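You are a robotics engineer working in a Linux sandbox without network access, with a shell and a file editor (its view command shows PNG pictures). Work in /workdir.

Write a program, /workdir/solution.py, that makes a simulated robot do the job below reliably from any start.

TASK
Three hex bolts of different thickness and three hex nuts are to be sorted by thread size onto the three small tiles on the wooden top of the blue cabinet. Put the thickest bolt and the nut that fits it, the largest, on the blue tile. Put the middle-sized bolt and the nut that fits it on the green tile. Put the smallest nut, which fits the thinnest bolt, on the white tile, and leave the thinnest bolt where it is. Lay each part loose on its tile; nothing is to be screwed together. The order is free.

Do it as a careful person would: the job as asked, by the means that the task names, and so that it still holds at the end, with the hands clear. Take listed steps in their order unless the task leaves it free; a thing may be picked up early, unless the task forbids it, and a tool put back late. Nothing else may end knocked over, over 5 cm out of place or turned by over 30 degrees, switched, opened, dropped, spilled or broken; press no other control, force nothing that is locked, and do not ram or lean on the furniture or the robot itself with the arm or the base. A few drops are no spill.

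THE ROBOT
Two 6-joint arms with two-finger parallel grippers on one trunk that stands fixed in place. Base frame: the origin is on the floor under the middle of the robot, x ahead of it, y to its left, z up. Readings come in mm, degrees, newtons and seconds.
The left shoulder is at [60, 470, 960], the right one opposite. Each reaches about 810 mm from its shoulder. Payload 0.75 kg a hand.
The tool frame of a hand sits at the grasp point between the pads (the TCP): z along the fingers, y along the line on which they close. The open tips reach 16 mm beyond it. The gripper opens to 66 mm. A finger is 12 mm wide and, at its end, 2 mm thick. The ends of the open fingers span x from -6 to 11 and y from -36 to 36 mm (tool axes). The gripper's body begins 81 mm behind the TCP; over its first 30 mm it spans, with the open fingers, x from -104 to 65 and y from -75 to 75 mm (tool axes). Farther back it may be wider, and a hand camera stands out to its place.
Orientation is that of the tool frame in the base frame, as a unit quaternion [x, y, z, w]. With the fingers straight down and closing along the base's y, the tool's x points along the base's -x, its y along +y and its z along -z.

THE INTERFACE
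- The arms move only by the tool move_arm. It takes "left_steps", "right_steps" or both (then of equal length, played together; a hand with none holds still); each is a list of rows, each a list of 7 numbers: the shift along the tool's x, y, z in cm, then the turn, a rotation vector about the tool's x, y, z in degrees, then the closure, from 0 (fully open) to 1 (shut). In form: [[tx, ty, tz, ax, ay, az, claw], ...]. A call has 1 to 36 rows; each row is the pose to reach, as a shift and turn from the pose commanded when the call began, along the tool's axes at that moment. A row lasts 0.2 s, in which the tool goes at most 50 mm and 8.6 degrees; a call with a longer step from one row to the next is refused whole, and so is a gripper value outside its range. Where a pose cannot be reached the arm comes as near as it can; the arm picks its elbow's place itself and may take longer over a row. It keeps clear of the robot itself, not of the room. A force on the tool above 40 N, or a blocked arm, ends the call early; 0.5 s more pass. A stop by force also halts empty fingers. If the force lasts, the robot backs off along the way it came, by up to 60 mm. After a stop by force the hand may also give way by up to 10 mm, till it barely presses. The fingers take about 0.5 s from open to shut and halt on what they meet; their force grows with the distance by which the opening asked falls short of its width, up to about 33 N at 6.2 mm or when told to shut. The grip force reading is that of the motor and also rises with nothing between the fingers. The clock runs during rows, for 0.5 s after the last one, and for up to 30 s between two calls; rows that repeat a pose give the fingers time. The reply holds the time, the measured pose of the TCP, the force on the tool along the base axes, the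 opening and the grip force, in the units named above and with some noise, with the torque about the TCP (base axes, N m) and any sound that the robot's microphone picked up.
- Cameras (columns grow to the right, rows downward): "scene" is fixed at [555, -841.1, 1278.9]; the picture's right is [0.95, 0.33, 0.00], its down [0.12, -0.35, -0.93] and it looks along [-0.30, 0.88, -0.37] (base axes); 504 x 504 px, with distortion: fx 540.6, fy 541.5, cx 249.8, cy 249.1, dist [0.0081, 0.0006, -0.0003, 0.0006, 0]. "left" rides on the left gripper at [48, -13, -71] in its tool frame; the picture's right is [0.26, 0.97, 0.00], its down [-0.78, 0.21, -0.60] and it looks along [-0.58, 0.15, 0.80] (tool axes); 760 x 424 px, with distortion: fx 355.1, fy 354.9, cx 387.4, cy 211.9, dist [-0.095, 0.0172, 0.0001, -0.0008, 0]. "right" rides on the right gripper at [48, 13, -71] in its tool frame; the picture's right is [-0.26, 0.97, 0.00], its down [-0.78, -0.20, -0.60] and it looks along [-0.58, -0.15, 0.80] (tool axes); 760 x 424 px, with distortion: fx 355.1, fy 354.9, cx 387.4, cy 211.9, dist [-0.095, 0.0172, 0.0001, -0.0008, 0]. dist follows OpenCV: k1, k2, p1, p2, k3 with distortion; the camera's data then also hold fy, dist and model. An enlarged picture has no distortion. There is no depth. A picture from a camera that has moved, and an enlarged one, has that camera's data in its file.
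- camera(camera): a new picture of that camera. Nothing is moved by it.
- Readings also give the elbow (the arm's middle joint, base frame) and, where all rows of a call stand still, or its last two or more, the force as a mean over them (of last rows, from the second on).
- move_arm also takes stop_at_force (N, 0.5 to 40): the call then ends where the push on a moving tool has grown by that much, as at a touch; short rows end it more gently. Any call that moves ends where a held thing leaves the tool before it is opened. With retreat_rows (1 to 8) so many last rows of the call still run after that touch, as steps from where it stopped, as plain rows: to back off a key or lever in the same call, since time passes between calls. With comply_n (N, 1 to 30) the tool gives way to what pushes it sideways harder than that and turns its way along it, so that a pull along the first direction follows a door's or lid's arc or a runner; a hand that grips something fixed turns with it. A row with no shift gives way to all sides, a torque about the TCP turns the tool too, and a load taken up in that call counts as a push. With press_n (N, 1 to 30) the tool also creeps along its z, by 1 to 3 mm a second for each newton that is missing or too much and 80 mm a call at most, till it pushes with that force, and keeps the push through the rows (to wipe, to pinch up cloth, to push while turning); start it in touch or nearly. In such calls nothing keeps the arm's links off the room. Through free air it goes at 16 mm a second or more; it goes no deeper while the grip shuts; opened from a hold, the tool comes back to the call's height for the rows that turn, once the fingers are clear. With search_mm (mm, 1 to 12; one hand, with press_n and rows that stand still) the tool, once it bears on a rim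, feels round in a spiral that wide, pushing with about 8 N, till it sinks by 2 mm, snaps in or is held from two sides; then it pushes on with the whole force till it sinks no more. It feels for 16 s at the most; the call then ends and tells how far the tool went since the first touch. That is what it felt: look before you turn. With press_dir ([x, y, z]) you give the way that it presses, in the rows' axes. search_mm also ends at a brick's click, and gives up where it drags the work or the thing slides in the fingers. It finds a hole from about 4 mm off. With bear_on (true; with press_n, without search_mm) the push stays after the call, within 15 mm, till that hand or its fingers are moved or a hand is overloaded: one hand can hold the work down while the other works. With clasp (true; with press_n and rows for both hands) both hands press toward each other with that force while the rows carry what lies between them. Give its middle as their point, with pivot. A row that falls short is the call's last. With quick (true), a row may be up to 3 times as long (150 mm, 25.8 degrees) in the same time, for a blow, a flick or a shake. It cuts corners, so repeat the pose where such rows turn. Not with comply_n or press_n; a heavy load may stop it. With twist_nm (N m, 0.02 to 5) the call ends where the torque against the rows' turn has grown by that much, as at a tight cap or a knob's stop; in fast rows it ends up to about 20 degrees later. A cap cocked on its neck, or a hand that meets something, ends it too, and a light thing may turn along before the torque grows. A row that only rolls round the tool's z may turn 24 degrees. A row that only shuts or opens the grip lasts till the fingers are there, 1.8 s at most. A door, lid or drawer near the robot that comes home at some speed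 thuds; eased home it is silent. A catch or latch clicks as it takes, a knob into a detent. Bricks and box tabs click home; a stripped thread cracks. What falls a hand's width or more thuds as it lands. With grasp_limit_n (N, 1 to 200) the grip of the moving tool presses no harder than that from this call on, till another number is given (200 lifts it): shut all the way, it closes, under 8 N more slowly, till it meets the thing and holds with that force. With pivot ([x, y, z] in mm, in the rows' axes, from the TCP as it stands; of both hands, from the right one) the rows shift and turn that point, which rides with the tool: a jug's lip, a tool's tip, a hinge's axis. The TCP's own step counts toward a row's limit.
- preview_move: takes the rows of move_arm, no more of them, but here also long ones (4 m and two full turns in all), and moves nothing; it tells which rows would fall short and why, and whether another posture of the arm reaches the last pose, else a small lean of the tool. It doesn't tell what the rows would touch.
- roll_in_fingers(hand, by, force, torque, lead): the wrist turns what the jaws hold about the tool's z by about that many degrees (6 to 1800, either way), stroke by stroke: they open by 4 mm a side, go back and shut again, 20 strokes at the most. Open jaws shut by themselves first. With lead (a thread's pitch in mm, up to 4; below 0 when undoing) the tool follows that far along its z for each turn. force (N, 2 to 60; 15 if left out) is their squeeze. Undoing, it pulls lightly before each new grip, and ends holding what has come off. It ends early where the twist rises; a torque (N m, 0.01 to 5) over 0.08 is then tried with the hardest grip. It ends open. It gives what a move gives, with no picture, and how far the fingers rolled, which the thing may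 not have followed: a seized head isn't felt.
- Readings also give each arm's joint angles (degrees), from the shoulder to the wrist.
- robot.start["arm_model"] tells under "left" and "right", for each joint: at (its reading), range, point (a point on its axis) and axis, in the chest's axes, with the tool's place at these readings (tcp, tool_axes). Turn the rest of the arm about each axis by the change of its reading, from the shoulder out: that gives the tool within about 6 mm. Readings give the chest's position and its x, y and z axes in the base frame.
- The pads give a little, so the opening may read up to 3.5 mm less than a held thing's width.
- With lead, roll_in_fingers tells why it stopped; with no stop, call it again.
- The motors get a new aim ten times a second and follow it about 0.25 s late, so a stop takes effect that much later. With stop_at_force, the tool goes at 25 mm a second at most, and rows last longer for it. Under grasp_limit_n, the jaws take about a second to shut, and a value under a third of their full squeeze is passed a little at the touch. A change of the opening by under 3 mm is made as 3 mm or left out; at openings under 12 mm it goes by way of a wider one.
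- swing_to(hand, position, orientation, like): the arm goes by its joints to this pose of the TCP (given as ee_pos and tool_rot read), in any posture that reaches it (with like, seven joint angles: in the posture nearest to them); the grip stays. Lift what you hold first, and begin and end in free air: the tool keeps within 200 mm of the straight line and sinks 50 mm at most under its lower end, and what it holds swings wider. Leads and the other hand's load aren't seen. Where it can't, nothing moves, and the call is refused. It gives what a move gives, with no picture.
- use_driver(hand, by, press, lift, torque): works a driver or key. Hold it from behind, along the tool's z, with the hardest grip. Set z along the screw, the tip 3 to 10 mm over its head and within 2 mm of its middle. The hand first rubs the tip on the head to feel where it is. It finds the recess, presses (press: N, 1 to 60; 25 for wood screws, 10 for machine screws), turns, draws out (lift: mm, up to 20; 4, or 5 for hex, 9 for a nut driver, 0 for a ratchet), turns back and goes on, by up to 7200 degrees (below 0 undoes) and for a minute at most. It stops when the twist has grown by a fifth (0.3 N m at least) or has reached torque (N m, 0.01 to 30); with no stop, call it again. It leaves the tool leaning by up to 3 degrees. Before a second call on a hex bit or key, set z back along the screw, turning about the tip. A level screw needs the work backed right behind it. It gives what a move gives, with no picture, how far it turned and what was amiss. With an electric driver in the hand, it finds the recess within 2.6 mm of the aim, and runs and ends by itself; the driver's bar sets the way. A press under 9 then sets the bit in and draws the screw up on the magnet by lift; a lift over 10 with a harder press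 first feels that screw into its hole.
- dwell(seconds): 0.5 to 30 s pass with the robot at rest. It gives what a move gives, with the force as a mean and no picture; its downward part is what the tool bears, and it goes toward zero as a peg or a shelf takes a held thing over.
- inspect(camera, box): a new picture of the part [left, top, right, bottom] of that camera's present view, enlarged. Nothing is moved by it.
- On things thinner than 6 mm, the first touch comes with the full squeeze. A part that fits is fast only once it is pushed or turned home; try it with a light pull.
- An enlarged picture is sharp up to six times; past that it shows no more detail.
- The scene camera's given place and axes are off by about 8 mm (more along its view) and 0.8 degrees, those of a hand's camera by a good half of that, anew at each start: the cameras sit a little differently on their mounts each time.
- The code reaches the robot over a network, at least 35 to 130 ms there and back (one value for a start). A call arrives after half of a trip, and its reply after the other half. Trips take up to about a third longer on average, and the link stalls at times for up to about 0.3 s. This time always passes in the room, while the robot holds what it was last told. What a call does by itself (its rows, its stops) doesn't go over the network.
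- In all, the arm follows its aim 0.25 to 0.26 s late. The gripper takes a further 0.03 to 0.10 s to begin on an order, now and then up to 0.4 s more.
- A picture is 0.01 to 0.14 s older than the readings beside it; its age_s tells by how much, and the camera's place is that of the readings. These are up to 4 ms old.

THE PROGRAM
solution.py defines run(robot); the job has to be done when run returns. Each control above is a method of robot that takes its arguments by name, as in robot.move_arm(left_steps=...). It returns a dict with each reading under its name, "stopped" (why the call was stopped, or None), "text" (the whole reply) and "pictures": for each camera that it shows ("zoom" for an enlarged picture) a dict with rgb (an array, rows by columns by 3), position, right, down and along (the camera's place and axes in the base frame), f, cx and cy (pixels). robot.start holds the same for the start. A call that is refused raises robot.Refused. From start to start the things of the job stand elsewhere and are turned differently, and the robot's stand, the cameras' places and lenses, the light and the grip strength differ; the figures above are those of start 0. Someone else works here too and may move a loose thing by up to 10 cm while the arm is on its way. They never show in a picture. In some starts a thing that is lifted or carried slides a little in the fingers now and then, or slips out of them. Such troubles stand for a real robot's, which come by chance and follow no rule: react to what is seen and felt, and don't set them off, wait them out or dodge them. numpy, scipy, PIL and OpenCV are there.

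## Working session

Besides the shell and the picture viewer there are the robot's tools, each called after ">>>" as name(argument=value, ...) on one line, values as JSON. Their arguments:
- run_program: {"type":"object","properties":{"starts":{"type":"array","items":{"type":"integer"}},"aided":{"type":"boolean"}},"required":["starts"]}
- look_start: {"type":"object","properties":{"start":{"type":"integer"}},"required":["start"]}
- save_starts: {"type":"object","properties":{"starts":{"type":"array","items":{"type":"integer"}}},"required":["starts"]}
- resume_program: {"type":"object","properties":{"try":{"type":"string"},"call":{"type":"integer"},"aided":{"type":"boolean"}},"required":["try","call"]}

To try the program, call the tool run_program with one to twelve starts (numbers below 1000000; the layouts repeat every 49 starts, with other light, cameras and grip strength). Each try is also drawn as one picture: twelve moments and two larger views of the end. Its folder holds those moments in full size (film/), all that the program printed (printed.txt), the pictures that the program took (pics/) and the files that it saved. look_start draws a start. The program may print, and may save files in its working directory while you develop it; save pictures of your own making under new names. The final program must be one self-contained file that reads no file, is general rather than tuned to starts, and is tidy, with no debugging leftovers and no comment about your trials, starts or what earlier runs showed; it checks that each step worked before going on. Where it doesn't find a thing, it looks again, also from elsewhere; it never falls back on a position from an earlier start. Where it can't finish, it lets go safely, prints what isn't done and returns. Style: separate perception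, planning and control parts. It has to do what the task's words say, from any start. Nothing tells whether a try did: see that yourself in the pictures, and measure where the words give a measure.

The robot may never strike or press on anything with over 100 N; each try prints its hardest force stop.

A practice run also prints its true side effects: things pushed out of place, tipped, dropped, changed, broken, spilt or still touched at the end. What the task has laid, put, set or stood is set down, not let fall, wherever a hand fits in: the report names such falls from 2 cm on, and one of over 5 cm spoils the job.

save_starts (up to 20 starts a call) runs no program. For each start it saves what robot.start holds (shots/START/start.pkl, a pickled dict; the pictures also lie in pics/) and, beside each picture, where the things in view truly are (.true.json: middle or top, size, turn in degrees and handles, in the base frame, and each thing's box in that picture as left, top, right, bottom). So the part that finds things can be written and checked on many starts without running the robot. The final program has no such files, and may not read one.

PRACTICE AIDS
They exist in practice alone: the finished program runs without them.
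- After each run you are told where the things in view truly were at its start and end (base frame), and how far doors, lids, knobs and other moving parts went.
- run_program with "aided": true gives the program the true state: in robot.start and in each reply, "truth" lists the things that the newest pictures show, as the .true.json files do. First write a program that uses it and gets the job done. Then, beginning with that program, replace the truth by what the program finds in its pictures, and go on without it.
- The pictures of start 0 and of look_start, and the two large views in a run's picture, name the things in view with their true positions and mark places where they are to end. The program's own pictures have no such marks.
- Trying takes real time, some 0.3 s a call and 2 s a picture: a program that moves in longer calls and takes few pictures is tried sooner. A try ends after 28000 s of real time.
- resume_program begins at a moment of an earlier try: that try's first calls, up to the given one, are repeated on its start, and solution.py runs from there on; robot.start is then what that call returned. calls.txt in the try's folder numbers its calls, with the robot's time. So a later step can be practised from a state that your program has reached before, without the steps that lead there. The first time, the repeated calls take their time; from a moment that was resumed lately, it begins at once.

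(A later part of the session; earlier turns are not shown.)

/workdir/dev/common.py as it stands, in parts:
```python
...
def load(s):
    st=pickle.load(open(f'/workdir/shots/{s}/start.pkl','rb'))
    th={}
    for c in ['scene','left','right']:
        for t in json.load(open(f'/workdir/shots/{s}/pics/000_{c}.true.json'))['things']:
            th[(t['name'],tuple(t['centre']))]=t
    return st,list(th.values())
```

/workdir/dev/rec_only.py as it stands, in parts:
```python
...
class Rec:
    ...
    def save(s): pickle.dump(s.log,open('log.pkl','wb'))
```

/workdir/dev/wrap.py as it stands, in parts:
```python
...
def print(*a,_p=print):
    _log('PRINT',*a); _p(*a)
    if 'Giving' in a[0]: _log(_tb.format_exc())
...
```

```bash
cd /workdir && cat dev/src/50_kinematics.py dev/src/60_planning.py
```

```text
# =============================================================================
# Planning: the arms' kinematics
# =============================================================================

def tip_pose(place, facing, lean=0.0, roll=0.0):
    """Fingers down with their tips at `place`, closing across the heading `facing`.

    With `lean` they point ahead along that heading, with `roll` to its left.
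    """
    return shift(*place) @ turn("z", facing) @ turn("x", roll) @ turn("y", 180 - lean)


class Kinematics:
    """Joint angles: azimuth, upper arm's elevation, elbow's bend, and the wrist's three turns."""

    LOWEST = np.array([-150, 15, 14, -120, 15, -165])
    HIGHEST = np.array([150, 150, 160, 120, 123, 165])

    def __init__(self, start, side):
        model = start["arm_model"][side]
        shoulder, elbow, wrist = np.array(model["point"])[[1, 3, 5]]
        self.shoulder = shoulder + start["chest position"]
        self.upper_arm = np.linalg.norm(elbow - shoulder)
        self.forearm = np.linalg.norm(wrist - elbow)
        self.hand = np.linalg.norm(model["tcp"] - wrist) + TIP_REACH

    def joints(self, tip):
        upper, fore = self.upper_arm, self.forearm
        wrist = tip[:3, 3] - self.hand * tip[:3, 2] - self.shoulder
        stretch = (wrist @ wrist - upper ** 2 - fore ** 2) / (2 * upper * fore)
        bend = max(np.arccos(np.clip(stretch, -1, 1)), np.radians(self.LOWEST[2]))
        rise = (np.arctan2(wrist[2], np.hypot(*wrist[:2]))
                + np.arctan2(fore * np.sin(bend), upper + fore * np.cos(bend)))
        hand = (turn("z", heading(wrist)) @ turn("y", 90 - np.degrees(rise - bend))).T @ tip
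        return np.array([heading(wrist), np.degrees(rise), np.degrees(bend), heading(hand[:, 2]),
                         np.degrees(np.arccos(np.clip(hand[2, 2], -1, 1))),
                         heading([-hand[2, 0], hand[2, 1]])])

    def elbow(self, joints):
        return shift(*self.shoulder) @ turn("z", joints[0]) @ turn("y", 90 - joints[1]) @ shift(0, 0, self.upper_arm)

    def tip(self, joints):
        bend, twist, pitch, roll = joints[2:]
        return (self.elbow(joints) @ turn("y", bend) @ shift(0, 0, self.forearm)
                @ turn("z", twist) @ turn("y", pitch) @ turn("z", roll) @ shift(0, 0, self.hand))

    def link_points(self, tip):
        """Points along the arm, from the shoulder to the tips."""
        corners = [self.shoulder, self.elbow(self.joints(tip))[:3, 3], carry(tip, [0, 0, -self.hand]), tip[:3, 3]]
        return sample_segments(zip(corners, corners[1:]), 30)[0]

    def tilted(self, tip, spin):
        """The pose with the hand turned about the wrist."""
        return nudged(tip @ shift(0, 0, -self.hand), spin=spin) @ shift(0, 0, self.hand)

    def limited(self, joints):
        return np.clip(joints, self.LOWEST, self.HIGHEST)

    def spare(self, joints):
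        """How many degrees are left to the nearest limit."""
        return np.minimum(joints - self.LOWEST, self.HIGHEST - joints).min()

    def azimuth(self, place):
        return heading(place - self.shoulder)

    def line(self, start, goal, pace):
        """Joint angles that take the tips straight from start to goal in steps of `pace` mm.

        The hand turns about the vertical in the direction that its last joint allows.
        """
        def swing_and_facing(pose):
            facing = heading([pose[1, 1] - pose[0, 0], -pose[0, 1] - pose[1, 0]])
            azimuth = self.azimuth(pose[:3, 3])
            return np.r_[pose[:3, 3], spin_between(tip_pose(pose[:3, 3], facing), pose),
                         azimuth + wrapped(facing - azimuth)]

        first, last = swing_and_facing(start), swing_and_facing(goal)
        change = last - first
        steps = int(np.ceil(max(np.linalg.norm(change[:3]) / pace, np.linalg.norm(change[3:]) / 6, 1)))
        return [self.limited(self.joints(nudged(tip_pose(way[:3], way[6]), spin=way[3:6])))
                for way in np.linspace(first, last, steps + 1)[1:]]


# =============================================================================
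# Planning: grasps, places and ways
# =============================================================================

CARRY_HEIGHT = 38.0  # of the tips over the wood: clear of a bolt on a tile, and no more
HIGH_CARRY_HEIGHT = 85.0
TRAVEL_HEIGHT = 135.0  # of the empty tips over the shoulders

# Outermost points of the gripper's rail, motor, camera and wrist, in the frame between the tips.
GRIPPER_BODY = np.array([[x, side * y, z] for side in (-1, 1) for x, y, z in (
    (25, 50, -55), (-25, 50, -55), (35, 78, -100), (-35, 78, -100), (68, 35, -90),
    (-104, 35, -115), (-140, 35, -150), (40, 40, -220), (-40, 40, -220))], float)


@dataclass
class Stance:
    """How a hand stands with its tips on a surface, around a part at `place`."""
    place: np.ndarray
    facing: float
    lean: float
    roll: float
    opening: float
    cost: float = 0.0

    def tip(self, height=0.0):
        tilts = np.abs(np.sin(np.radians([self.lean, self.roll])))
        lowest_corner = tilts @ [FingerTips.HALF_WIDTH, self.opening / 2 + FingerTips.THICKNESS]
        offset = carry(turn("z", self.facing), [0.1 * self.lean, 0, lowest_corner + height])
        return tip_pose(self.place + offset, self.facing, self.lean, self.roll)

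    def backed_off(self, back, away):
        """The tips drawn back along the fingers, and toward the camera's side."""
        return self.tip() @ shift(back, 0, -away)

    def finger_points(self):
        return carry(self.tip(), [[x * (5 + 0.3 * up), side * (self.opening / 2 + out), -up]
                                  for x in (-1, 0, 1) for side in (-1, 1)
                                  for up, out in ((1, -4), (1, 2), (8, 5), (16, 8), (26, 12))])


@dataclass
class Transfer:
    side: str
    part: Part
    pick: Stance
    drop: Stance
    tile: Tile  # None where the part is only passed on by way of the wood
    cost: float


class Planner:
    """Weighs the ways in which one arm can move one part."""

    def __init__(self, side, kinematics, chart, part):
        self.side, self.kinematics, self.chart, self.part = side, kinematics, chart, part
        self.clutter = cKDTree(chart.clutter(apart_from=part))

    def intrusion(self, tip, area):
        """How much nearer than is safe the gripper's body comes; its high points count less."""
        body = carry(tip, GRIPPER_BODY)
        weights = np.clip((300 - body[:, 2] + self.chart.level) / 150, 0.2, 1)
        return (weights * shortfall(self.chart.clearance(area, body), 25)).max()

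    def cost(self, stance):
        tip = stance.tip()
        postures = [self.kinematics.joints(pose) for pose in (tip, shift(0, 0, CARRY_HEIGHT) @ tip)]
        spare = min(self.kinematics.spare(joints) for joints in postures)
        if spare < 8:
            return np.inf
        fingers = stance.finger_points()
        gap = self.clutter.query(fingers)[0].min()
        low = fingers[fingers[:, 2] < self.chart.level + TILE_HEIGHT]
        if len(low):
            gap = min([gap] + [-tile.margins(low).max() for tile in self.chart.tiles.values()])
        return ((shortfall(postures[1][2], 55) / 12) ** 2 + (shortfall(spare, 20) / 10) ** 2
                + (postures[0][5] / 90) ** 2 + (shortfall(gap, 18) / 8) ** 2 + 2 * shortfall(gap, 3)
                + 0.2 * self.intrusion(tip, "standing") + 0.015 * self.intrusion(tip, "unknown"))

    def feasible(self, stances):
        costed = [replace(stance, cost=stance.cost + self.cost(stance)) for stance in stances]
        return [stance for stance in costed if stance.cost < np.inf]

    def picks(self, failed):
        """Grasps of the part. One like a grasp that has failed is worth less."""
        part, stances = self.part, []
        for angle, lean, roll, play in itertools.product(
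                part.model.grip_headings, range(-30, 41, 10), (0, -10, 10, -20, 20), (20, 10)):
            facing = part.heading + angle
            repeats = sum(flat_distance(old.place, part.place) < 15 and abs(wrapped(old.facing - facing)) < 25
                          for old in failed)
            cost = (lean / (12 + min(part.model.height, 10))) ** 2 + (roll / 8) ** 2 + (20 - play) / 8 + repeats
            stances.append(Stance(part.place, facing, lean, roll, part.model.grip_width + play, cost))
        return self.feasible(stances)

    def drops(self, places, margin):
        """For each lean, the best way to set the part down. `margin` tells how safely points lie."""
        model, options = self.part.model, []
        half_length, half_width = np.abs(model.points[:, :2]).max(axis=0)
        footprint = [[x * half_length, y * half_width, 4] for x in (-1, -0.5, 0, 0.5, 1) for y in (-1, 1)]
        for place, swing in itertools.product(places, range(-90, 91, 15)):
            facing = self.kinematics.azimuth(place) + swing
            points = carry(shift(*place) @ turn("z", facing), footprint)
            inside, gap = margin(points), self.clutter.query(points)[0].min()
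            if inside > 8 and gap > 6:
                options.append((place, facing, (shortfall(inside, 26) / 9) ** 2 + (shortfall(gap, 32) / 11) ** 2))
        by_lean = [self.feasible(Stance(place, facing, lean, 0, model.grip_width + 14, cost)
                                 for place, facing, cost in options) for lean in range(-10, 51, 10)]
        return [min(stances, key=lambda stance: stance.cost) for stances in by_lean if stances]

    def transfers(self, tile, failed):
        """Ways to take the part to the tile."""
        grid = itertools.product(range(-55, 56, 11), (-9, 0, 9), [0])
        return self.paired(self.picks(failed), carry(tile.pose, list(grid)), tile.margin, tile)

    def relays(self, failed):
        """Ways to take the part to the bare wood midway between the arms, where both reach it."""
        def margin(points):
            return min([self.chart.room.distance("edge", points).min()]
                       + [-tile.margins(points).max() for tile in self.chart.tiles.values()]) - 15

        grid = np.array(list(itertools.product(range(250, 480, 25), range(-75, 76, 25), [self.chart.level])))
        return self.paired(self.picks(failed), grid[flat_distance(grid, self.part.place) > 30], margin, None)

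    def paired(self, picks, places, margin, tile):
        """A part comes down tilted by the change of lean, which a long one bears less well."""
        tolerance = 11 if self.part.model.kind == "bolt" else 17
        return [Transfer(self.side, self.part, pick, drop, tile,
                         pick.cost + drop.cost + (drop.lean / 28) ** 2 + ((drop.lean - pick.lean) / tolerance) ** 2)
                for drop in (self.drops(places, margin) if picks else []) for pick in picks]

    def carry_height(self, transfer):
        """Low, so that a part that slips falls little, unless the gripper has to clear something."""
        way = self.kinematics.line(transfer.pick.tip(CARRY_HEIGHT), transfer.drop.tip(CARRY_HEIGHT), 10)
        intrusions = [self.intrusion(self.kinematics.tip(joints), "standing") for joints in way]
        clear = max(intrusions) <= max(intrusions[0], intrusions[-1]) + 10
        return CARRY_HEIGHT if clear else HIGH_CARRY_HEIGHT


def plan_transfer(planners, tile, failed):
    """The best way to the tile or, if there is no good one, to a place from which there may be."""
    options = [transfer for planner in planners for transfer in planner.transfers(tile, failed)]
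    if not options:
        options = [transfer for planner in planners for transfer in planner.relays(failed)]
    if not options:
        raise Setback("no arm reaches it")
    return min(options, key=lambda transfer: transfer.cost)


def overhead(kinematics, tip):
    """The pose raised to the height at which an empty hand travels."""
    return nudged(tip, (kinematics.shoulder[2] + TRAVEL_HEIGHT - tip[2, 3]) * UP)


def travelling(kinematics, azimuth, radius, lean=0.0):
    place = carry(shift(*kinematics.shoulder) @ turn("z", azimuth), [radius, 0, TRAVEL_HEIGHT])
    return tip_pose(place, azimuth, lean)


def plan_parking(kinematics, side, scene):
    """A high, drawn-in pose in which the arm hides little of the working area from the scene camera."""
    area = np.array(list(itertools.product(range(250, 601, 50), range(-350, 351, 50), [kinematics.shoulder[2] - 70])))
    sight_lines = unit(area - scene.eye)

    def cost(inward, radius):
        tip = travelling(kinematics, -SIDES[side] * inward, radius)
        arm = np.vstack([kinematics.link_points(tip), carry(tip, GRIPPER_BODY)]) - scene.eye
        gaps = np.linalg.norm(np.cross(sight_lines[:, None], arm), axis=2).min(axis=1)
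        return (shortfall(gaps / 70, 1) ** 2).sum() + inward / 100 + radius / 300

    inward, radius = min([(-30, 210), (0, 210), (30, 210), (65, 210), (-30, 310), (0, 310)], key=lambda at: cost(*at))
    return travelling(kinematics, -SIDES[side] * inward, radius)


def plan_backdrops(kinematics, mount, chart):
    """Poses in which a hand's camera sees its open fingertips against the top, the surest first."""
    def margin(tip):
        eye, fingers = (tip @ mount)[:3, 3], carry(tip, [[0, side * FULL_OPENING / 2, 0] for side in (-1, 1)])
        behind = eye + (fingers - eye) * (chart.level - eye[2]) / (fingers - eye)[:, 2:]
        return min(chart.room.distance("edge", behind).min(), chart.room.distance("standing", tip[:3, 3]) - 60, 60)

    poses = [travelling(kinematics, azimuth, radius) for radius in (250, 310, 370) for azimuth in range(-60, 61, 20)]
    return sorted(poses, key=lambda tip: -margin(tip))[:4]


def plan_lookouts(chart, wanted):
    """Places to look at with a hand's camera: where wanted parts were put, then all over the top."""
    likely = [hint.place[:2] for hint in reversed(chart.hints) if hint.name in wanted and hint.weight > 0]
    return likely + [(x, side * y) for side in (1, -1) for y in (70, 270) for x in (290, 410, 530)]


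def plan_vantage(kinematics, chart, place):
    """A pose, clear of tall things, from which the hand's camera sees a place."""
    azimuth = heading(place - kinematics.shoulder[:2])
    for radius in np.arange(np.clip(flat_distance(place, kinematics.shoulder) - 90, 211, 500), 210, -30):
        tip = travelling(kinematics, azimuth, radius, lean=shortfall(-radius, -400) / 5)
        if chart.room.distance("standing", tip[:3, 3]) > 70 if chart.rooms else tip[0, 3] < 330:
            return tip
    return travelling(kinematics, azimuth, 210)
```

```bash
cd /workdir && cat dev/src/70_control.py dev/src/80_hand.py
```

```text
# =============================================================================
# Control: the arms
# =============================================================================

class Arm:
    """Moves one arm's fingertips to poses on the chart, allowing for the lag of its soft joints."""

    ROWS_PER_CALL = 36
    ROW_SHIFT, ROW_TURN = 45.0, 8.0
    TOUCH_STEP, TOUCH_FORCE, BUMP_FORCE = 2.0, 2.5, 6.0
    GRIP_FORCE = 40.0

    def __init__(self, robot, side):
        self.robot, self.side = robot, side
        self.kinematics = Kinematics(robot.start, side)
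        self.origin = np.zeros(3)  # what has to be added to a reading to get a place on the chart
        self.tilt = np.zeros(3)  # how the hand is turned from what the motors tell
        self.closure = 0.0
        # How many degrees each joint stays behind its aim when it turns back, and forth.
        self.lag = np.array([[-0.12, 0.22, -0.9, -0.1, -0.15, -0.15], [0.13, 2.15, 0.0, 0.1, 0.2, 0.2]])
        self.friction = 6.0  # the largest upward force that the joints feign in free air
        self.read(robot.start)
        self.aim, self.aim_is_known = self.reading, False

    @property
    def tip(self):
        return self.kinematics.tilted(self.reading, self.tilt)

    def read(self, reply):
        tcp = shift(*self.origin + reply[f"{self.side}_ee_pos"])
        tcp[:3, :3] = Rotation.from_quat(reply[f"{self.side}_tool_rot"]).as_matrix()
        self.reading = tcp @ shift(0, 0, TIP_REACH)
        self.opening = reply[f"{self.side}_width"]
        self.force = np.array(reply.get(f"{self.side}_mean force", reply[f"{self.side}_ft_force"]))

    def relocate(self, origin):
        """Corrects where the arm is believed to stand on the chart; nothing moves."""
        by, self.origin = origin - self.origin, origin
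        self.kinematics.shoulder = self.kinematics.shoulder + by
        self.reading, self.aim = nudged(self.reading, by), nudged(self.aim, by)

    def lag_band(self, joints):
        """The lags at this posture: the shoulder lifts the harder, the farther the arm is out."""
        reach = flat_distance(self.kinematics.tip(joints)[:3, 3], self.kinematics.shoulder)
        band = self.lag.copy()
        band[1, 1] += 0.0048 * (reach - 450)
        return band

    def move(self, *goals, pace=30.0, opening=None, free_air=True):
        """Takes the tips straight from goal to goal, and returns how hard they then bear down.

        Moves that are meant to end in free air also refine the lags and the friction.
        """
        kinematics = self.kinematics
        if opening is not None:
            self.closure = 1 - opening / FULL_OPENING
        stations = [self.reading] + [kinematics.tilted(goal, -self.tilt) for goal in goals]
        path = [kinematics.joints(self.reading)]
        for start, goal in zip(stations, stations[1:]):
            path += kinematics.line(start, goal, pace)
        lag, aims = kinematics.joints(self.aim) - path[0], []
        for before, joints in zip(path, path[1:]):
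            band = self.lag_band(joints)
            lag = np.clip(np.clip(lag, *band) + 12 * (joints - before), *band)
            aims.append(kinematics.tip(joints + lag))
        self.play(aims + aims[-1:] * 2)
        push = self.force[2] - self.friction
        if free_air:
            self.friction += np.clip(push, 0, 2)
        if free_air and self.aim_is_known and push < self.BUMP_FORCE:
            surprise = np.clip(path[-1] - kinematics.joints(self.reading), -0.6, 0.6)
            self.lag += 0.5 * surprise * (lag == band)
            self.lag[1] = np.maximum(self.lag[1], self.lag[0] + 0.05)
        return push

    def touch_down(self, goal, above, below):
        """Lowers the tips in small steps from free air over `goal` till they bear, and eases the push off.

        Returns whether they have met something.
        """
        for height in np.arange(above, -below, -self.TOUCH_STEP):
            push = self.move(nudged(goal, height * UP), pace=8.0, free_air=height == above)
            held_up = self.tip[2, 3] - goal[2, 3] - height
            if push > self.TOUCH_FORCE or held_up > 8:
                joints = self.kinematics.joints(self.reading)
                self.play([self.kinematics.tip(joints + self.lag_band(joints).mean(axis=0))] * 2)
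                return True
        return False

    def grip(self, opening):
        self.closure = 1 - min(opening / FULL_OPENING, 1)
        self.play([self.aim] * 4)

    def play(self, aims):
        """Sends tip poses as rows of move_arm. A call that ends early is a setback."""
        rows = [self.aim]
        for aim in aims:
            by, spin, last = aim[:3, 3] - rows[-1][:3, 3], spin_between(rows[-1], aim), rows[-1]
            count = int(max(np.linalg.norm(by) / self.ROW_SHIFT, np.linalg.norm(spin) / self.ROW_TURN)) + 1
            rows += [nudged(last, by * k / count, spin * k / count) for k in range(1, count + 1)]
        for first in range(1, len(rows), self.ROWS_PER_CALL):
            batch = rows[first:first + self.ROWS_PER_CALL]
            try:
                reply = self.robot.move_arm(**{f"{self.side}_steps": [self.row(aim) for aim in batch]},
                                            grasp_limit_n=self.GRIP_FORCE)
            except self.robot.Refused as refusal:
                raise Setback(f"the {self.side} arm refused a move: {refusal}") from refusal
            self.read(reply)
            if reply["stopped"]:
                self.aim, self.aim_is_known = self.reading, False
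                raise Setback(f"the {self.side} arm stopped: {reply['stopped']}")
            self.aim = batch[-1]

    def row(self, aim):
        step = shift(0, 0, TIP_REACH) @ np.linalg.inv(self.aim) @ aim @ shift(0, 0, -TIP_REACH)
        return [*(step[:3, 3] / 10).tolist(), *spin_between(np.eye(4), step).tolist(), float(self.closure)]

    def fix_aim(self):
        """In free air: gives the arm an absolute aim, since rows only count from the last one."""
        tcp = nudged(self.aim, -self.origin) @ shift(0, 0, -TIP_REACH)
        with suppress(self.robot.Refused):
            reply = self.robot.swing_to(hand=self.side, position=tcp[:3, 3].tolist(),
                                        orientation=Rotation.from_matrix(tcp[:3, :3]).as_quat().tolist())
            self.read(reply)
            self.aim_is_known = not reply["stopped"]


# =============================================================================
# Control: picking up and setting down
# =============================================================================

class NotThere(Setback):
    """What lies at a charted place is not the part that was expected."""


class Hand:
    """An arm with its camera."""

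    PAD_GIVE = 2.5

    def __init__(self, robot, side, scene):
        self.arm = Arm(robot, side)
        self.eye = HandEye(robot, self.arm)
        self.scene = scene
        self.suspected_origin, self.tilt_gain = self.arm.origin, 0.8
        self.source = None  # the stance in which the part in the fingers was picked up

    def calibrate(self, chart):
        for pose in plan_backdrops(self.arm.kinematics, self.eye.mount, chart):
            if not self.eye.calibrated:
                self.arm.move(pose, opening=FULL_OPENING)
                self.eye.look()

    def pick_up(self, part, stance):
        arm = self.arm
        vantage = stance.backed_off(40, 95)
        arm.move(overhead(arm.kinematics, vantage), vantage, opening=FULL_OPENING)
        part, stance = self.home_in(part, stance, reach=50, rise=28)
        self.approach(stance.backed_off(10, 40), pace=20, opening=stance.opening + 12)
        part, stance = self.home_in(part, stance, reach=14, rise=22)
        self.approach(stance.tip(16), pace=10, opening=stance.opening)
        part, stance = self.home_in(part, stance, reach=8, rise=4)
        stance = self.straddle(part, stance)
        arm.grip(0)
        self.check_hold(part)
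        self.source = stance
        held = carry(np.linalg.inv(arm.tip), part.points)
        self.eye.load = [held + 4 * unit(held - held.mean(axis=0)) + [0, side, 0] for side in (-3, 3)]

    def approach(self, pose, pace, opening):
        if self.arm.move(pose, pace=pace, opening=opening) > Arm.BUMP_FORCE:
            raise NotThere("the fingers meet something too early")

    def home_in(self, part, stance, reach, rise):
        """Looks at the part, and corrects the arm's place on the chart and the stance's facing by it."""
        arm = self.arm
        seen = sight_part(self.eye.look(part.middle, reach + part.model.radius + 8), part, reach, rise)
        if seen.score < FAINT_FIT:
            raise NotThere("the hand's camera does not see it there")
        origin = arm.origin + part.place - seen.place
        if flat_distance(origin, arm.origin) > 28 and flat_distance(origin, self.suspected_origin) > 15:
            self.suspected_origin = origin
            raise Setback("it lies well off its charted place")
        in_hand = carry(np.linalg.inv(arm.tip), seen.place)
        if part.model.usual:
            arm.tilt = np.clip(arm.tilt + self.tilt_gain * np.degrees(np.cross(seen.pose[:3, 2], UP)), -10, 10)
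            self.tilt_gain = max(0.75 * self.tilt_gain, 0.4)
        arm.relocate(arm.origin + part.place - carry(arm.tip, in_hand))
        turned = wrapped(seen.heading - part.heading, part.model.symmetry)
        return (replace(part, pose=nudged(part.pose, spin=turned * UP)),
                replace(stance, facing=stance.facing + turned))

    def straddle(self, part, stance):
        """Sets the open tips down on both sides of the part.

        The surface is felt where the part's looks put it only if the part has the expected size.
        """
        arm = self.arm
        for slack in (1.0, 1.3, 1.7):
            touched = arm.touch_down(stance.tip(), above=5, below=12)
            part, stance = self.home_in(part, stance, reach=8, rise=3)
            along, across, height = carry(turn("z", -stance.facing), (arm.tip - stance.tip())[:3, 3])
            if height > 12 or (height < -6 and not touched):
                raise NotThere("it is not of the size that it seemed")
            if abs(along) < 2.5 * slack and abs(across) < 3.5 * slack and height < 2.2 * slack:
                return stance
            arm.move(nudged(arm.tip, 12 * UP), pace=12)
        raise Setback("the fingers do not come down around it")

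    def check_hold(self, part):
        width = part.model.grip_width
        if not width - self.PAD_GIVE < self.arm.opening < width / np.cos(np.pi / 6) + 0.5:
            raise Setback(f"the fingers hold something {self.arm.opening:.1f} mm wide")

    def deliver(self, transfer, height):
        """Carries the part at `height` over its source, and sets it down."""
        self.carry_to(transfer.drop, height)
        self.check_hold(transfer.part)
        self.set_down(self.line_up(transfer.drop, transfer.tile) if transfer.tile else transfer.drop)

    def line_up(self, stance, tile):
        """The stance, moved along with the tile as the hand's camera sees it."""
        for _ in range(4):
            seen = sight_tile(self.eye.look(), tile)
            if seen is None:
                break
            place = carry(seen.pose @ np.linalg.inv(tile.pose), stance.place)
            correction, stance, tile = flat_distance(place, stance.place), replace(stance, place=place), seen
            if correction < 8:
                return stance
            self.arm.move(stance.tip(CARRY_HEIGHT - TILE_HEIGHT), pace=12)
        raise Setback(f"the {tile.colour} tile is not where it was")

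    def carry_to(self, stance, height):
        arm = self.arm
        level = min(stance.place[2], self.source.place[2])
        lifted = nudged(arm.tip, shortfall(arm.tip[2, 3], level + height) * UP)
        arm.move(lifted, pace=12)
        if not arm.aim_is_known:
            arm.fix_aim()
        rise = level - stance.place[2]
        arm.move(stance.tip(rise + height), stance.tip(rise + CARRY_HEIGHT - 3), pace=20)

    def set_down(self, stance):
        if not self.arm.touch_down(stance.tip(), above=10, below=20):
            raise Setback("there is no surface where one was seen")
        self.arm.grip(stance.opening)
        self.source = None

    def put_back(self):
        self.arm.grip(0)
        if self.arm.opening > 1:
            self.carry_to(self.source, CARRY_HEIGHT)
            self.set_down(self.source)

    def withdraw(self):
        """Puts back what is still in the fingers, lets go and parks the arm."""
        arm = self.arm
        if self.source:
            with suppress(Setback):
                self.put_back()
        self.source, self.eye.load = None, []
        for _ in range(3):
            with suppress(Setback):
                if arm.closure == 1:
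                    arm.grip(arm.opening + 14)
                clear = nudged(arm.tip, 25 * UP)
                arm.move(clear, pace=12, free_air=False)
                arm.move(overhead(arm.kinematics, clear @ shift(0, 0, -110)),
                         plan_parking(arm.kinematics, arm.side, self.scene.camera()), pace=40)
                break
        arm.fix_aim()


# =============================================================================
# Control: the job
# =============================================================================

class Sorter:
    """Charts the top afresh before each part, so that every step is checked by the next look."""

    ROUNDS, ATTEMPTS, SEARCHES, SETBACKS_IN_A_ROW = 45, 9, 2, 12

    def __init__(self, robot):
        self.scene = Eye(robot, "scene")
        self.hands = {side: Hand(robot, side, self.scene) for side in SIDES}
        self.origin = np.zeros(3)  # the arms' place on the chart, as the last good grasp has shown it
        self.centre, self.hints, self.failed_picks = None, [], []
        self.attempts, self.vain_searches, self.setbacks = Counter(), Counter(), 0
        self.undone = list(JOB)

    def sort(self):
        """Does the job as far as it can be done."""
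        self.withdraw()
        for _ in range(self.ROUNDS):
            chart = self.survey()
            self.undone = [(name, colour) for name, colour in JOB if not chart.lies_on(name, colour)]
            if not self.doable(chart):
                if self.undone and self.worth_searching(chart):
                    continue
                chart.name_things(hopeful=True)
            if not self.doable(chart) or self.setbacks == self.SETBACKS_IN_A_ROW:
                return
            self.attempt(chart, *min(self.doable(chart), key=lambda step: self.attempts[step[0]]))

    def doable(self, chart):
        return [(name, colour) for name, colour in self.undone
                if name in chart.parts and colour in chart.tiles and self.attempts[name] < self.ATTEMPTS]

    def withdraw(self):
        for hand in sorted(self.hands.values(), key=lambda hand: -abs(hand.arm.tip[1, 3])):
            hand.withdraw()

    def worth_searching(self, chart):
        return [name for name in chart.missing() if self.vain_searches[name] < self.SEARCHES]

    def survey(self):
        """Charts the top with the scene camera, and looks with the hands for what that misses."""
        chart, busy = Chart(self.centre, self.hints), None
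        chart.take_in(self.scene)
        for place in plan_lookouts(chart, chart.missing()):
            if not self.worth_searching(chart):
                break
            hand = self.hands["left" if place[1] > 0 else "right"]
            if busy not in (None, hand):
                busy.withdraw()
            busy = hand
            with suppress(Setback):
                hand.arm.move(plan_vantage(hand.arm.kinematics, chart, place), opening=FULL_OPENING)
                chart.take_in(hand.eye)
        if busy:
            busy.withdraw()
        self.vain_searches = Counter({name: self.vain_searches[name] + 1 for name in chart.missing()})
        self.centre = chart.centre
        return chart

    def attempt(self, chart, name, colour):
        self.attempts[name] += 1
        part, hand = chart.parts[name], None
        planners = {side: Planner(side, hand.arm.kinematics, chart, part) for side, hand in self.hands.items()}
        try:
            transfer = plan_transfer(planners.values(), chart.tiles[colour], self.failed_picks)
            hand = self.hands[transfer.side]
            hand.calibrate(chart)
            hand.pick_up(part, transfer.pick)
            self.origin, self.setbacks = hand.arm.origin, 0
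            hand.deliver(transfer, planners[transfer.side].carry_height(transfer))
            self.hints.append(Hint(name, transfer.drop.place, 0.1))
        except Setback as setback:
            print(f"M{name[1]} {name[0]}: {setback}; looking again.")
            self.setbacks += 1
            if hand:
                self.failed_picks.append(transfer.pick)
            if isinstance(setback, NotThere):
                self.hints.append(Hint(name, part.place, -0.1))
        if hand:
            hand.withdraw()
        for hand in self.hands.values():
            hand.arm.relocate(self.origin)


def run(robot):
    sorter = Sorter(robot)
    try:
        sorter.sort()
    except Exception as error:  # whatever went wrong, the hands must not be left holding or low
        print(f"Giving up: {error!r}")
        sorter.withdraw()
    for (kind, size), colour in sorter.undone:
        print(f"Not done: the M{size} {kind} is not seen on the {colour} tile.")
```

```bash
cd /workdir && head -5 runs/024_start32/calls.txt | cut -c1-400; wc -l runs/024_start32/calls.txt; ls runs/024_start32/pics | head -40; ls runs/024_start32/film; cat dev/wrap.py
```

```text
1 2.0 s move_arm
2 5.4 s move_arm
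3 6.2 s swing_to
4 7.8 s move_arm
5 11.8 s move_arm
693 runs/024_start32/calls.txt
000_left.json
000_left.png
000_right.json
000_right.png
000_scene.json
000_scene.png
009_scene.json
009_scene.png
010_zoom.json
010_zoom.png
011_zoom.json
011_zoom.png
012_zoom.json
012_zoom.png
013_zoom.json
013_zoom.png
014_zoom.json
014_zoom.png
015_zoom.json
015_zoom.png
017_zoom.json
017_zoom.png
018_zoom.json
018_zoom.png
020_zoom.json
020_zoom.png
021_zoom.json
021_zoom.png
024_left.json
024_left.png
026_zoom.json
026_zoom.png
029_zoom.json
029_zoom.png
035_scene.json
035_scene.png
036_zoom.json
036_zoom.png
037_zoom.json
037_zoom.png
00_0s.png
01_51s.png
02_101s.png
03_164s.png
04_254s.png
05_390s.png
06_541s.png
07_675s.png
08_811s.png
09_1002s.png
10_1177s.png
11_1329s.png


# ---------------------------------------------------------------- dev logging
import pickle as _pk, time as _tm, traceback as _tb
np.set_printoptions(suppress=True,precision=1,linewidth=200,floatmode='fixed')
_T=[];_R=[];_S={'t':0,'n':0,'truth':{}}
def _log(*a): _T.append(f"{_S['n']:3d} {_S['t']:6.1f} "+' '.join(str(x) for x in a))
def _nm(m): return m.name[0][0]+str(m.name[1])+'*'*(not m.usual)
def _pv(v): return dict(png=cv2.imencode('.png',v.rgb)[1],lens=v.lens,pose=v.pose.copy(),free=np.packbits(v.free))
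def _pp(p): return (MODELS.index(p.model),p.pose,p.score)
class _Rec:
    def __init__(s,robot): s.r=robot; s.start=robot.start; s.Refused=robot.Refused; s.see(s.start)
    def see(s,o):
        _S['t']=o.get('t',_S['t'])
        for t in o.get('truth',[]):
            if 'hex' in t['name']:
                old=_S['truth'].get(t['name'])
                if old and np.linalg.norm(np.subtract(old['centre'],t['centre']))>2.5: _log('   TRUTH',t['name'],old['centre'],'->',t['centre'],t.get('yaw'))
                _S['truth'][t['name']]=t
    def __getattr__(s,n):
        f=getattr(s.r,n)
        def g(**k):
            try: o=f(**k)
            except s.Refused as e: _log('REFUSED',n,e); raise
            _S['n']+=1; s.see(o)
            if _tm.process_time()-_S['t0']>900 and not _S.get('cut'): _S['cut']=1; raise RuntimeError('dev time cap')
            if o.get('stopped'): _log('STOPPED',o['stopped'],'|',o['text'][:300].replace('\n',' / '))
            elif n=='move_arm':
                ex=[l for l in o['text'].split('\n') if l and not l.startswith(('t:','left','right','chest','truth'))]
                if ex and ex!=_S.get('ex'): _log('   text',' / '.join(ex)[:300])
                _S['ex']=ex
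            return o
        return g
def _wrap(owner,name,after,before=None):
    f=owner[name] if isinstance(owner,dict) else getattr(owner,name)
    def g(*a,**k):
        if before: before(*a,**k)
        r=f(*a,**k); after(r,*a,**k); return r
    if isinstance(owner,dict): owner[name]=g
    else: setattr(owner,name,g)
_G=globals()
def _a(r,v,e,reach,rise):
    _log('sight',len(_R),_nm(e.model),'->',_nm(r.model),f'{r.score:.2f}','d',r.place-e.place,'yaw %.0f'%wrapped(r.heading-e.heading,e.model.symmetry),'tilt',np.degrees(r.pose[:2,2]))
    _R.append(dict(kind='part',view=_pv(v),exp=_pp(e),models=[MODELS.index(e.model)],reach=reach,rise=rise,res=[_pp(r)]))
_wrap(_G,'sight_part',_a)
def _a(r,v,e):
    _log('tile',len(_R),e.colour,None if r is None else (r.place-e.place,round(wrapped(heading(r.pose[:,0])-heading(e.pose[:,0])))))
    _R.append(dict(kind='tile',view=_pv(v),colour=e.colour,exp=e.pose,tiles={} if r is None else {r.colour:r.pose}))
_wrap(_G,'sight_tile',_a)
_wrap(_G,'sight_fingers',lambda r,v,o:_log('fingers %.2f'%r[1],r[0][:3,3]))
def _b(c,*a): _S['k']=len(c.sightings)
def _a(r,c,v,t,*more):
    _log('  zoom',len(_R),t.round(),[[(_nm(p.model),round(float(p.score),2)) for p in f[:2]] for f in c.sightings[_S['k']:]])
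    _R.append(dict(kind='zoom',view=_pv(v),target=t,centre=c.centre,tiles={k:t.pose for k,t in c.tiles.items()},res=[_pp(f[0]) for f in c.sightings[_S['k']:]]))
_wrap(Chart,'add_things',_a,_b)
def _a(r,c,v):
    _log('full',len(_R),'level %.0f'%c.level,{k:t.place[:2].round() for k,t in c.tiles.items()})
    _R.append(dict(kind='full',view=_pv(v),centre=c.centre,tiles={k:t.pose for k,t in c.tiles.items()},truth=dict(_S['truth'])))
_wrap(Chart,'add_tiles',_a)
_wrap(Sorter,'survey',lambda c,s:_log('CHART',' '.join(f'{_nm(p.model)}:{p.score:.2f}{p.place.round().astype(int)}' for p in sorted(c.parts.values(),key=lambda p:p.model.name)),'missing',c.missing()))
def _st(s): return f'{s.place.round()} facing {wrapped(s.facing):.0f} lean {s.lean} roll {s.roll} open {s.opening:.0f} cost {s.cost:.1f}'
_wrap(_G,'plan_transfer',lambda t,*a:_log('PLAN',_nm(t.part.model),t.side,'| pick',_st(t.pick),'| drop',_st(t.drop),t.tile and t.tile.colour,'total %.1f'%t.cost))
_wrap(Arm,'move',lambda r,a,*g,**k:_log('      mv',a.side[0],g[-1][:3,3],'err',a.tip[:3,3]-g[-1][:3,3],'F',a.force,'w',a.opening))
_wrap(Arm,'grip',lambda r,a,o:_log('grip',round(o,1),'w',a.opening,'tip',a.tip[:3,3],'F',a.force))
_wrap(Arm,'touch_down',lambda r,a,g,**k:_log('touch',a.tip[:3,3]-g[:3,3],'F',a.force,'fric %.1f'%a.friction,'origin',a.origin,'tilt',a.tilt[:2]))
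def print(*a,_p=print):
    _log('PRINT',*a); _p(*a)
    if 'Giving' in a[0]: _log(_tb.format_exc())
_run=run
def run(robot):
    t0=_S['t0']=_tm.process_time()
    try: _run(_Rec(robot))
    except BaseException: _log(_tb.format_exc()); raise
    finally:
        _log('END cpu %.0f'%(_tm.process_time()-t0))
        open('trace.txt','w').write('\n'.join(_T)+'\n'); _pk.dump(_R,open('rec.pkl','wb'))
```

```bash
cd /workdir && sed -n 1,60p runs/024_start32/calls.txt | tr '\n' ';'; cat runs/024_start32/pics/009_scene.json; echo; for n in 026 029; do cat runs/024_start32/pics/${n}_zoom.json; echo; done; python3 - <<'E'
from PIL import Image
d='/workdir/runs/024_start32/pics/'
ims=[Image.open(d+n).convert('RGB') for n in ['009_scene.png','026_zoom.png','029_zoom.png']]
ims=[i.resize((int(i.width*500/i.height),500)) for i in ims]
W=sum(i.width for i in ims); o=Image.new('RGB',(W,500)); x=0
for i in ims: o.paste(i,(x,0)); x+=i.width
o.save('/workdir/dev/v/s32.png')
E
```

```text
1 2.0 s move_arm;2 5.4 s move_arm;3 6.2 s swing_to;4 7.8 s move_arm;5 11.8 s move_arm;6 12.6 s swing_to;7 12.7 s camera;8 12.8 s inspect;9 12.9 s inspect;10 13.1 s inspect;11 14.5 s inspect;12 16.2 s inspect;13 20.5 s inspect;14 23.8 s inspect;15 28.8 s inspect;16 29.0 s inspect;17 31.0 s inspect;18 36.9 s move_arm;19 36.9 s camera;20 40.1 s move_arm;21 40.2 s inspect;22 43.0 s move_arm;23 43.1 s inspect;24 45.6 s move_arm;25 47.2 s move_arm;26 51.4 s move_arm;27 52.1 s swing_to;28 52.2 s camera;29 53.7 s inspect;30 55.5 s inspect;31 60.6 s inspect;32 64.0 s inspect;33 69.0 s inspect;34 69.2 s inspect;35 69.4 s inspect;36 77.9 s move_arm;37 78.0 s inspect;38 80.2 s move_arm;39 80.2 s inspect;40 82.3 s move_arm;41 82.4 s inspect;42 84.1 s move_arm;43 85.2 s move_arm;44 86.4 s move_arm;45 87.6 s move_arm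;46 88.8 s move_arm;47 89.7 s move_arm;48 89.8 s inspect;49 91.7 s move_arm;50 93.5 s move_arm;51 96.0 s move_arm;52 96.1 s camera;53 97.7 s move_arm;54 98.9 s move_arm;55 100.1 s move_arm;56 101.3 s move_arm;57 102.4 s move_arm;58 103.6 s move_arm;59 104.8 s move_arm;60 105.9 s move_arm;{"position": [137.5, 60.4, 1847.1], "right": [0.1731, -0.9849, 0.0], "down": [-0.9761, -0.1715, -0.1331], "along": [0.1311, 0.023, -0.9911], "f": 565.8, "cx": 249.8, "cy": 249.1, "fy": 566.8, "dist": [0.0081, 0.0006, -0.0003, 0.0006, 0], "model": "radial", "age_s": 0.098}
{"position": [199.7, 338.0, 1046.1], "right": [0.3118, 0.9422, 0.1228], "down": [0.5933, -0.294, 0.7494], "along": [0.7422, -0.1608, -0.6507], "f": 467.2, "cx": 391.5, "cy": 294.2, "age_s": 0.109}
{"position": [228.2, 313.3, 1002.1], "right": [0.3337, 0.9346, 0.1229], "down": [0.5668, -0.3031, 0.766], "along": [0.7532, -0.186, -0.631], "f": 568.5, "cx": 371.6, "cy": 356.2, "age_s": 0.103}
```

View /workdir/dev/v/s32.png

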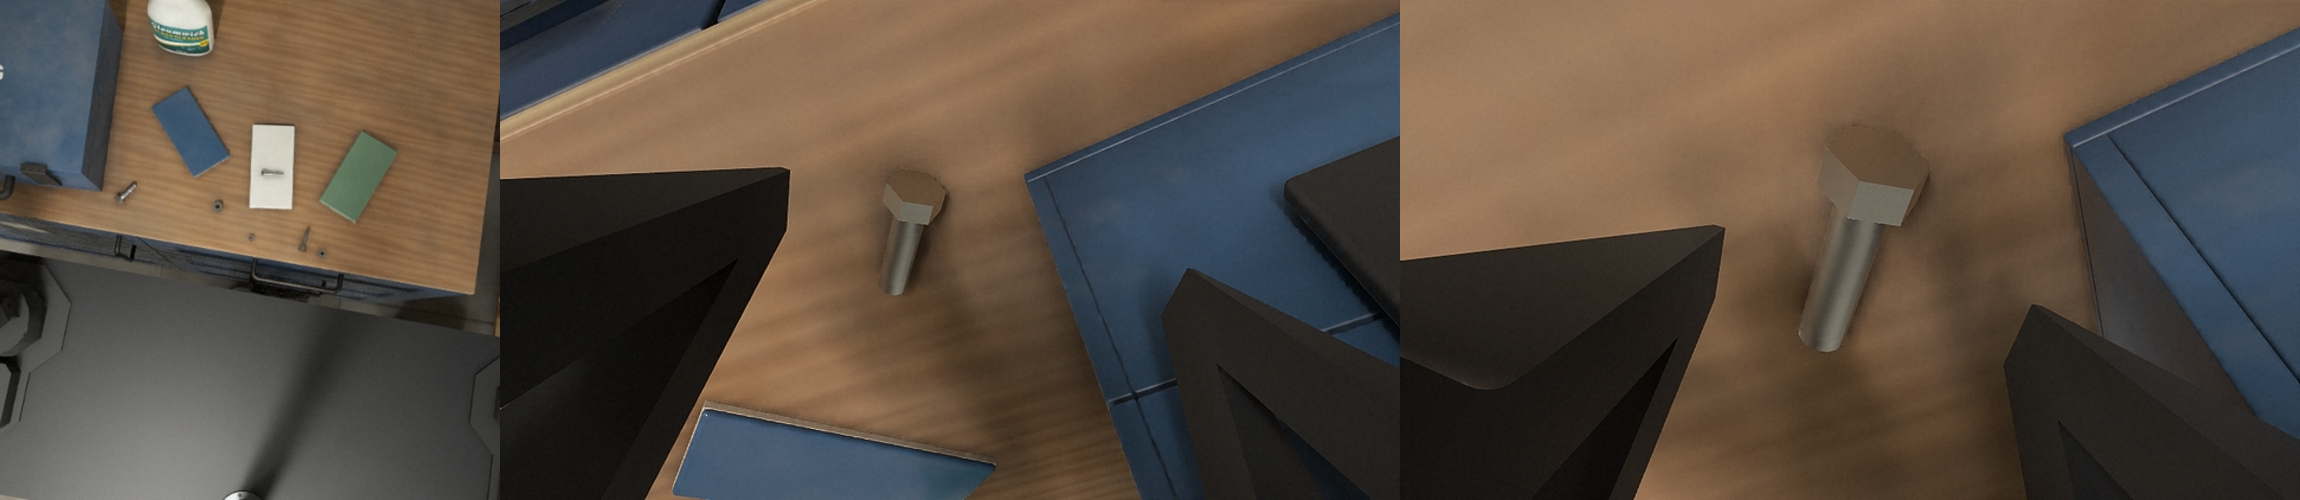

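```bash
cd /workdir && ls shots | tr '\n' ' '; echo; ls runs | tr '\n' ' '; echo; f=$(ls shots/*/pics/*scene*.true.json | head -1); python3 - "$f" <<'E'
import json,sys,glob
seen=set()
for f in glob.glob('/workdir/shots/*/pics/*.true.json'):
    d=json.load(open(f))
    for t in (d if isinstance(d,list) else d.get('things',d.get('truth',[]))):
        if ('case' in t['name'] or 'spray' in t['name']) and t['name'] not in seen:
            seen.add(t['name']); print(f.split('/')[3],t)
E
cat dev/common.py dev/ed.py; nproc
```

```text
0 1 10 10000 10050 10100 10150 10200 10250 10300 10350 10400 10450 10500 10550 10600 10650 10700 10750 11 12 13 14 14700 14750 14800 14850 14900 14950 15 15000 15050 15100 15150 15200 15250 15300 15350 15400 15450 15500 15550 15600 15650 16 17 18 19 19600 19650 19700 19750 19800 19850 19900 19950 2 20000 20050 20100 20150 20200 20250 20300 20350 20400 20450 20500 20550 24500 24550 24600 24650 24700 24750 24800 24850 24900 24950 25000 25050 25100 25150 25200 25250 25300 25350 25400 25450 29400 29450 29500 29550 29600 29650 29700 29750 29800 29850 29900 29950 3 30000 30050 30100 30150 30200 30250 30300 30350 4 4901 4951 5 5001 5051 5101 5151 5201 5251 5301 5351 5401 5451 5501 5551 5601 5651 5701 5751 5801 6 686 7 8 9 9800 9850 9900 9950 
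002_start1 003_start0 003_start2 003_start6 004_start0 004_start14 004_start16 004_start4 004_start8 005_start4 006_start0 006_start14 006_start16 006_start8 007_start1 007_start2 007_start3 007_start5 007_start6 007_start7 008_start10 008_start11 008_start13 008_start9 009_start12 009_start15 009_start17 010_start12 010_start18 010_start19 011_start1030 011_start105 011_start155 011_start20092 011_start490003 011_start55 011_start735004 011_start980005 012_start205 012_start255 013_start255 013_start352 013_start403 013_start454 013_start504 013_start554 013_start604 013_start654 014_start686 014_start747 014_start802 014_start852 021_start14700 021_start15500 021_start24600 021_start29400 021_start29700 021_start30000 021_start30050 021_start5151 021_start686 022_start10100 022_start14700 022_start14950 022_start15000 022_start15300 022_start16 022_start19800 022_start5301 023_start20 023_start21 023_start22 023_start23 023_start24 023_start25 023_start26 023_start27 023_start28 023_start29 023_start30 023_start31 024_start32 024_start33 024_start34 024_start35 024_start36 024_start37 024_start38 024_start39 024_start40 024_start41 024_start42 024_start43 
10550 {'name': 'tiling case right catch', 'centre': [439.0, 348.0, 986.0], 'handles': [[437.0, 348.0, 1020.0]], 'moves': 'turns', 'axis': [0.07, -1.0, 0.0], 'pivot': [439.0, 348.0, 946.0], 'now': 0.0, 'shut_open': [0.0, 100.0], 'box': [420, 439, 454, 461]}
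15350 {'name': 'spray bottle', 'centre': [700.0, 300.0, 1023.0], 'size': [111.0, 58.0, 270.0], 'yaw': -90.0, 'tilt': 0, 'foot_top_z': [888.0, 1158.0], 'box': [446, 145, 505, 287]}
15550 {'name': 'tiling case lid', 'centre': [528.0, 438.0, 1007.0], 'handles': [[383.0, 423.0, 1008.0]], 'moves': 'turns', 'axis': [-0.07, 1.0, 0.0], 'pivot': [675.0, 443.0, 979.0], 'now': -0.0, 'shut_open': [0.0, 100.0], 'box': [348, 7, 506, 152]}
29650 {'name': 'tiling case', 'centre': [506.0, 421.0, 933.0], 'size': [400.0, 338.0, 90.0], 'yaw': -86.0, 'tilt': 0, 'foot_top_z': [888.0, 978.0], 'box': [416, 340, 456, 505]}
19950 {'name': 'spray bottle trigger', 'centre': [700.0, 458.0, 1113.0], 'handles': [[700.0, 465.0, 1108.0]], 'moves': 'turns', 'axis': [-1.0, 0.0, 0.0], 'pivot': [700.0, 454.0, 1136.0], 'now': -0.0, 'shut_open': [0.0, 20.0]}
8 {'name': 'tiling case left catch', 'centre': [371.0, 798.0, 986.0], 'handles': [[369.0, 798.0, 1020.0]], 'moves': 'turns', 'axis': [0.07, -1.0, 0.0], 'pivot': [371.0, 798.0, 946.0], 'now': 0.0, 'shut_open': [0.0, 100.0]}
import pickle, json, numpy as np, glob
def load(s):
    st=pickle.load(open(f'/workdir/shots/{s}/start.pkl','rb'))
    th={}
    for c in ['scene','left','right']:
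        for t in json.load(open(f'/workdir/shots/{s}/pics/000_{c}.true.json'))['things']:
            th[(t['name'],tuple(t['centre']))]=t
    return st,list(th.values())
import glob
def sub(a,b):
    hits=[f for f in sorted(glob.glob('/workdir/dev/src/*.py'))+['/workdir/dev/wrap.py'] if a in open(f).read()]
    assert len(hits)==1 and open(hits[0]).read().count(a)==1,(hits,a)
    s=open(hits[0]).read(); open(hits[0],'w').write(s.replace(a,b))
def between(a,z,b):
    hits=[f for f in sorted(glob.glob('/workdir/dev/src/*.py')) if a in open(f).read()]
    assert len(hits)==1,(hits,a)
    s=open(hits[0]).read(); i=s.index(a); j=s.index(z,i) if z else len(s); open(hits[0],'w').write(s[:i]+b+s[j:])
2
```

>>> save_starts(starts=[20,21,22,23,24,25,26,27,28,29,30,31,32,33,34,35,36,37,38,39])

```text
shots/20: start.pkl, pics/000_scene.true.json, pics/000_right.true.json, pics/000_left.true.json
shots/21: start.pkl, pics/000_scene.true.json, pics/000_right.true.json, pics/000_left.true.json
shots/22: start.pkl, pics/000_scene.true.json, pics/000_right.true.json, pics/000_left.true.json
shots/23: start.pkl, pics/000_scene.true.json, pics/000_right.true.json, pics/000_left.true.json
shots/24: start.pkl, pics/000_scene.true.json, pics/000_right.true.json, pics/000_left.true.json
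shots/25: start.pkl, pics/000_scene.true.json, pics/000_right.true.json, pics/000_left.true.json
shots/26: start.pkl, pics/000_scene.true.json, pics/000_right.true.json, pics/000_left.true.json
shots/27: start.pkl, pics/000_scene.true.json, pics/000_right.true.json, pics/000_left.true.json
shots/28: start.pkl, pics/000_scene.true.json, pics/000_right.true.json, pics/000_left.true.json
shots/29: start.pkl, pics/000_scene.true.json, pics/000_right.true.json, pics/000_left.true.json
shots/30: start.pkl, pics/000_scene.true.json, pics/000_right.true.json, pics/000_left.true.json
shots/31: start.pkl, pics/000_scene.true.json, pics/000_right.true.json, pics/000_left.true.json
shots/32: start.pkl, pics/000_scene.true.json, pics/000_right.true.json, pics/000_left.true.json
shots/33: start.pkl, pics/000_scene.true.json, pics/000_right.true.json, pics/000_left.true.json
shots/34: start.pkl, pics/000_scene.true.json, pics/000_right.true.json, pics/000_left.true.json
shots/35: start.pkl, pics/000_scene.true.json, pics/000_right.true.json, pics/000_left.true.json
shots/36: start.pkl, pics/000_scene.true.json, pics/000_right.true.json, pics/000_left.true.json
shots/37: start.pkl, pics/000_scene.true.json, pics/000_right.true.json, pics/000_left.true.json
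shots/38: start.pkl, pics/000_scene.true.json, pics/000_right.true.json, pics/000_left.true.json
shots/39: start.pkl, pics/000_scene.true.json, pics/000_right.true.json, pics/000_left.true.json
```

>>> save_starts(starts=[40,41,42,43,81,130,179,228,277,326,375,424,4932,9832,14732,19632,24532,29432,49032,490032])

```text
shots/40: start.pkl, pics/000_scene.true.json, pics/000_right.true.json, pics/000_left.true.json
shots/41: start.pkl, pics/000_scene.true.json, pics/000_right.true.json, pics/000_left.true.json
shots/42: start.pkl, pics/000_scene.true.json, pics/000_right.true.json, pics/000_left.true.json
shots/43: start.pkl, pics/000_scene.true.json, pics/000_right.true.json, pics/000_left.true.json
shots/81: start.pkl, pics/000_scene.true.json, pics/000_right.true.json, pics/000_left.true.json
shots/130: start.pkl, pics/000_scene.true.json, pics/000_right.true.json, pics/000_left.true.json
shots/179: start.pkl, pics/000_scene.true.json, pics/000_right.true.json, pics/000_left.true.json
shots/228: start.pkl, pics/000_scene.true.json, pics/000_right.true.json, pics/000_left.true.json
shots/277: start.pkl, pics/000_scene.true.json, pics/000_right.true.json, pics/000_left.true.json
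shots/326: start.pkl, pics/000_scene.true.json, pics/000_right.true.json, pics/000_left.true.json
shots/375: start.pkl, pics/000_scene.true.json, pics/000_right.true.json, pics/000_left.true.json
shots/424: start.pkl, pics/000_scene.true.json, pics/000_right.true.json, pics/000_left.true.json
shots/4932: start.pkl, pics/000_scene.true.json, pics/000_right.true.json, pics/000_left.true.json
shots/9832: start.pkl, pics/000_scene.true.json, pics/000_right.true.json, pics/000_left.true.json
shots/14732: start.pkl, pics/000_scene.true.json, pics/000_right.true.json, pics/000_left.true.json
shots/19632: start.pkl, pics/000_scene.true.json, pics/000_right.true.json, pics/000_left.true.json
shots/24532: start.pkl, pics/000_scene.true.json, pics/000_right.true.json, pics/000_left.true.json
shots/29432: start.pkl, pics/000_scene.true.json, pics/000_right.true.json, pics/000_left.true.json
shots/49032: start.pkl, pics/000_scene.true.json, pics/000_right.true.json, pics/000_left.true.json
shots/490032: start.pkl, pics/000_scene.true.json, pics/000_right.true.json, pics/000_left.true.json
```

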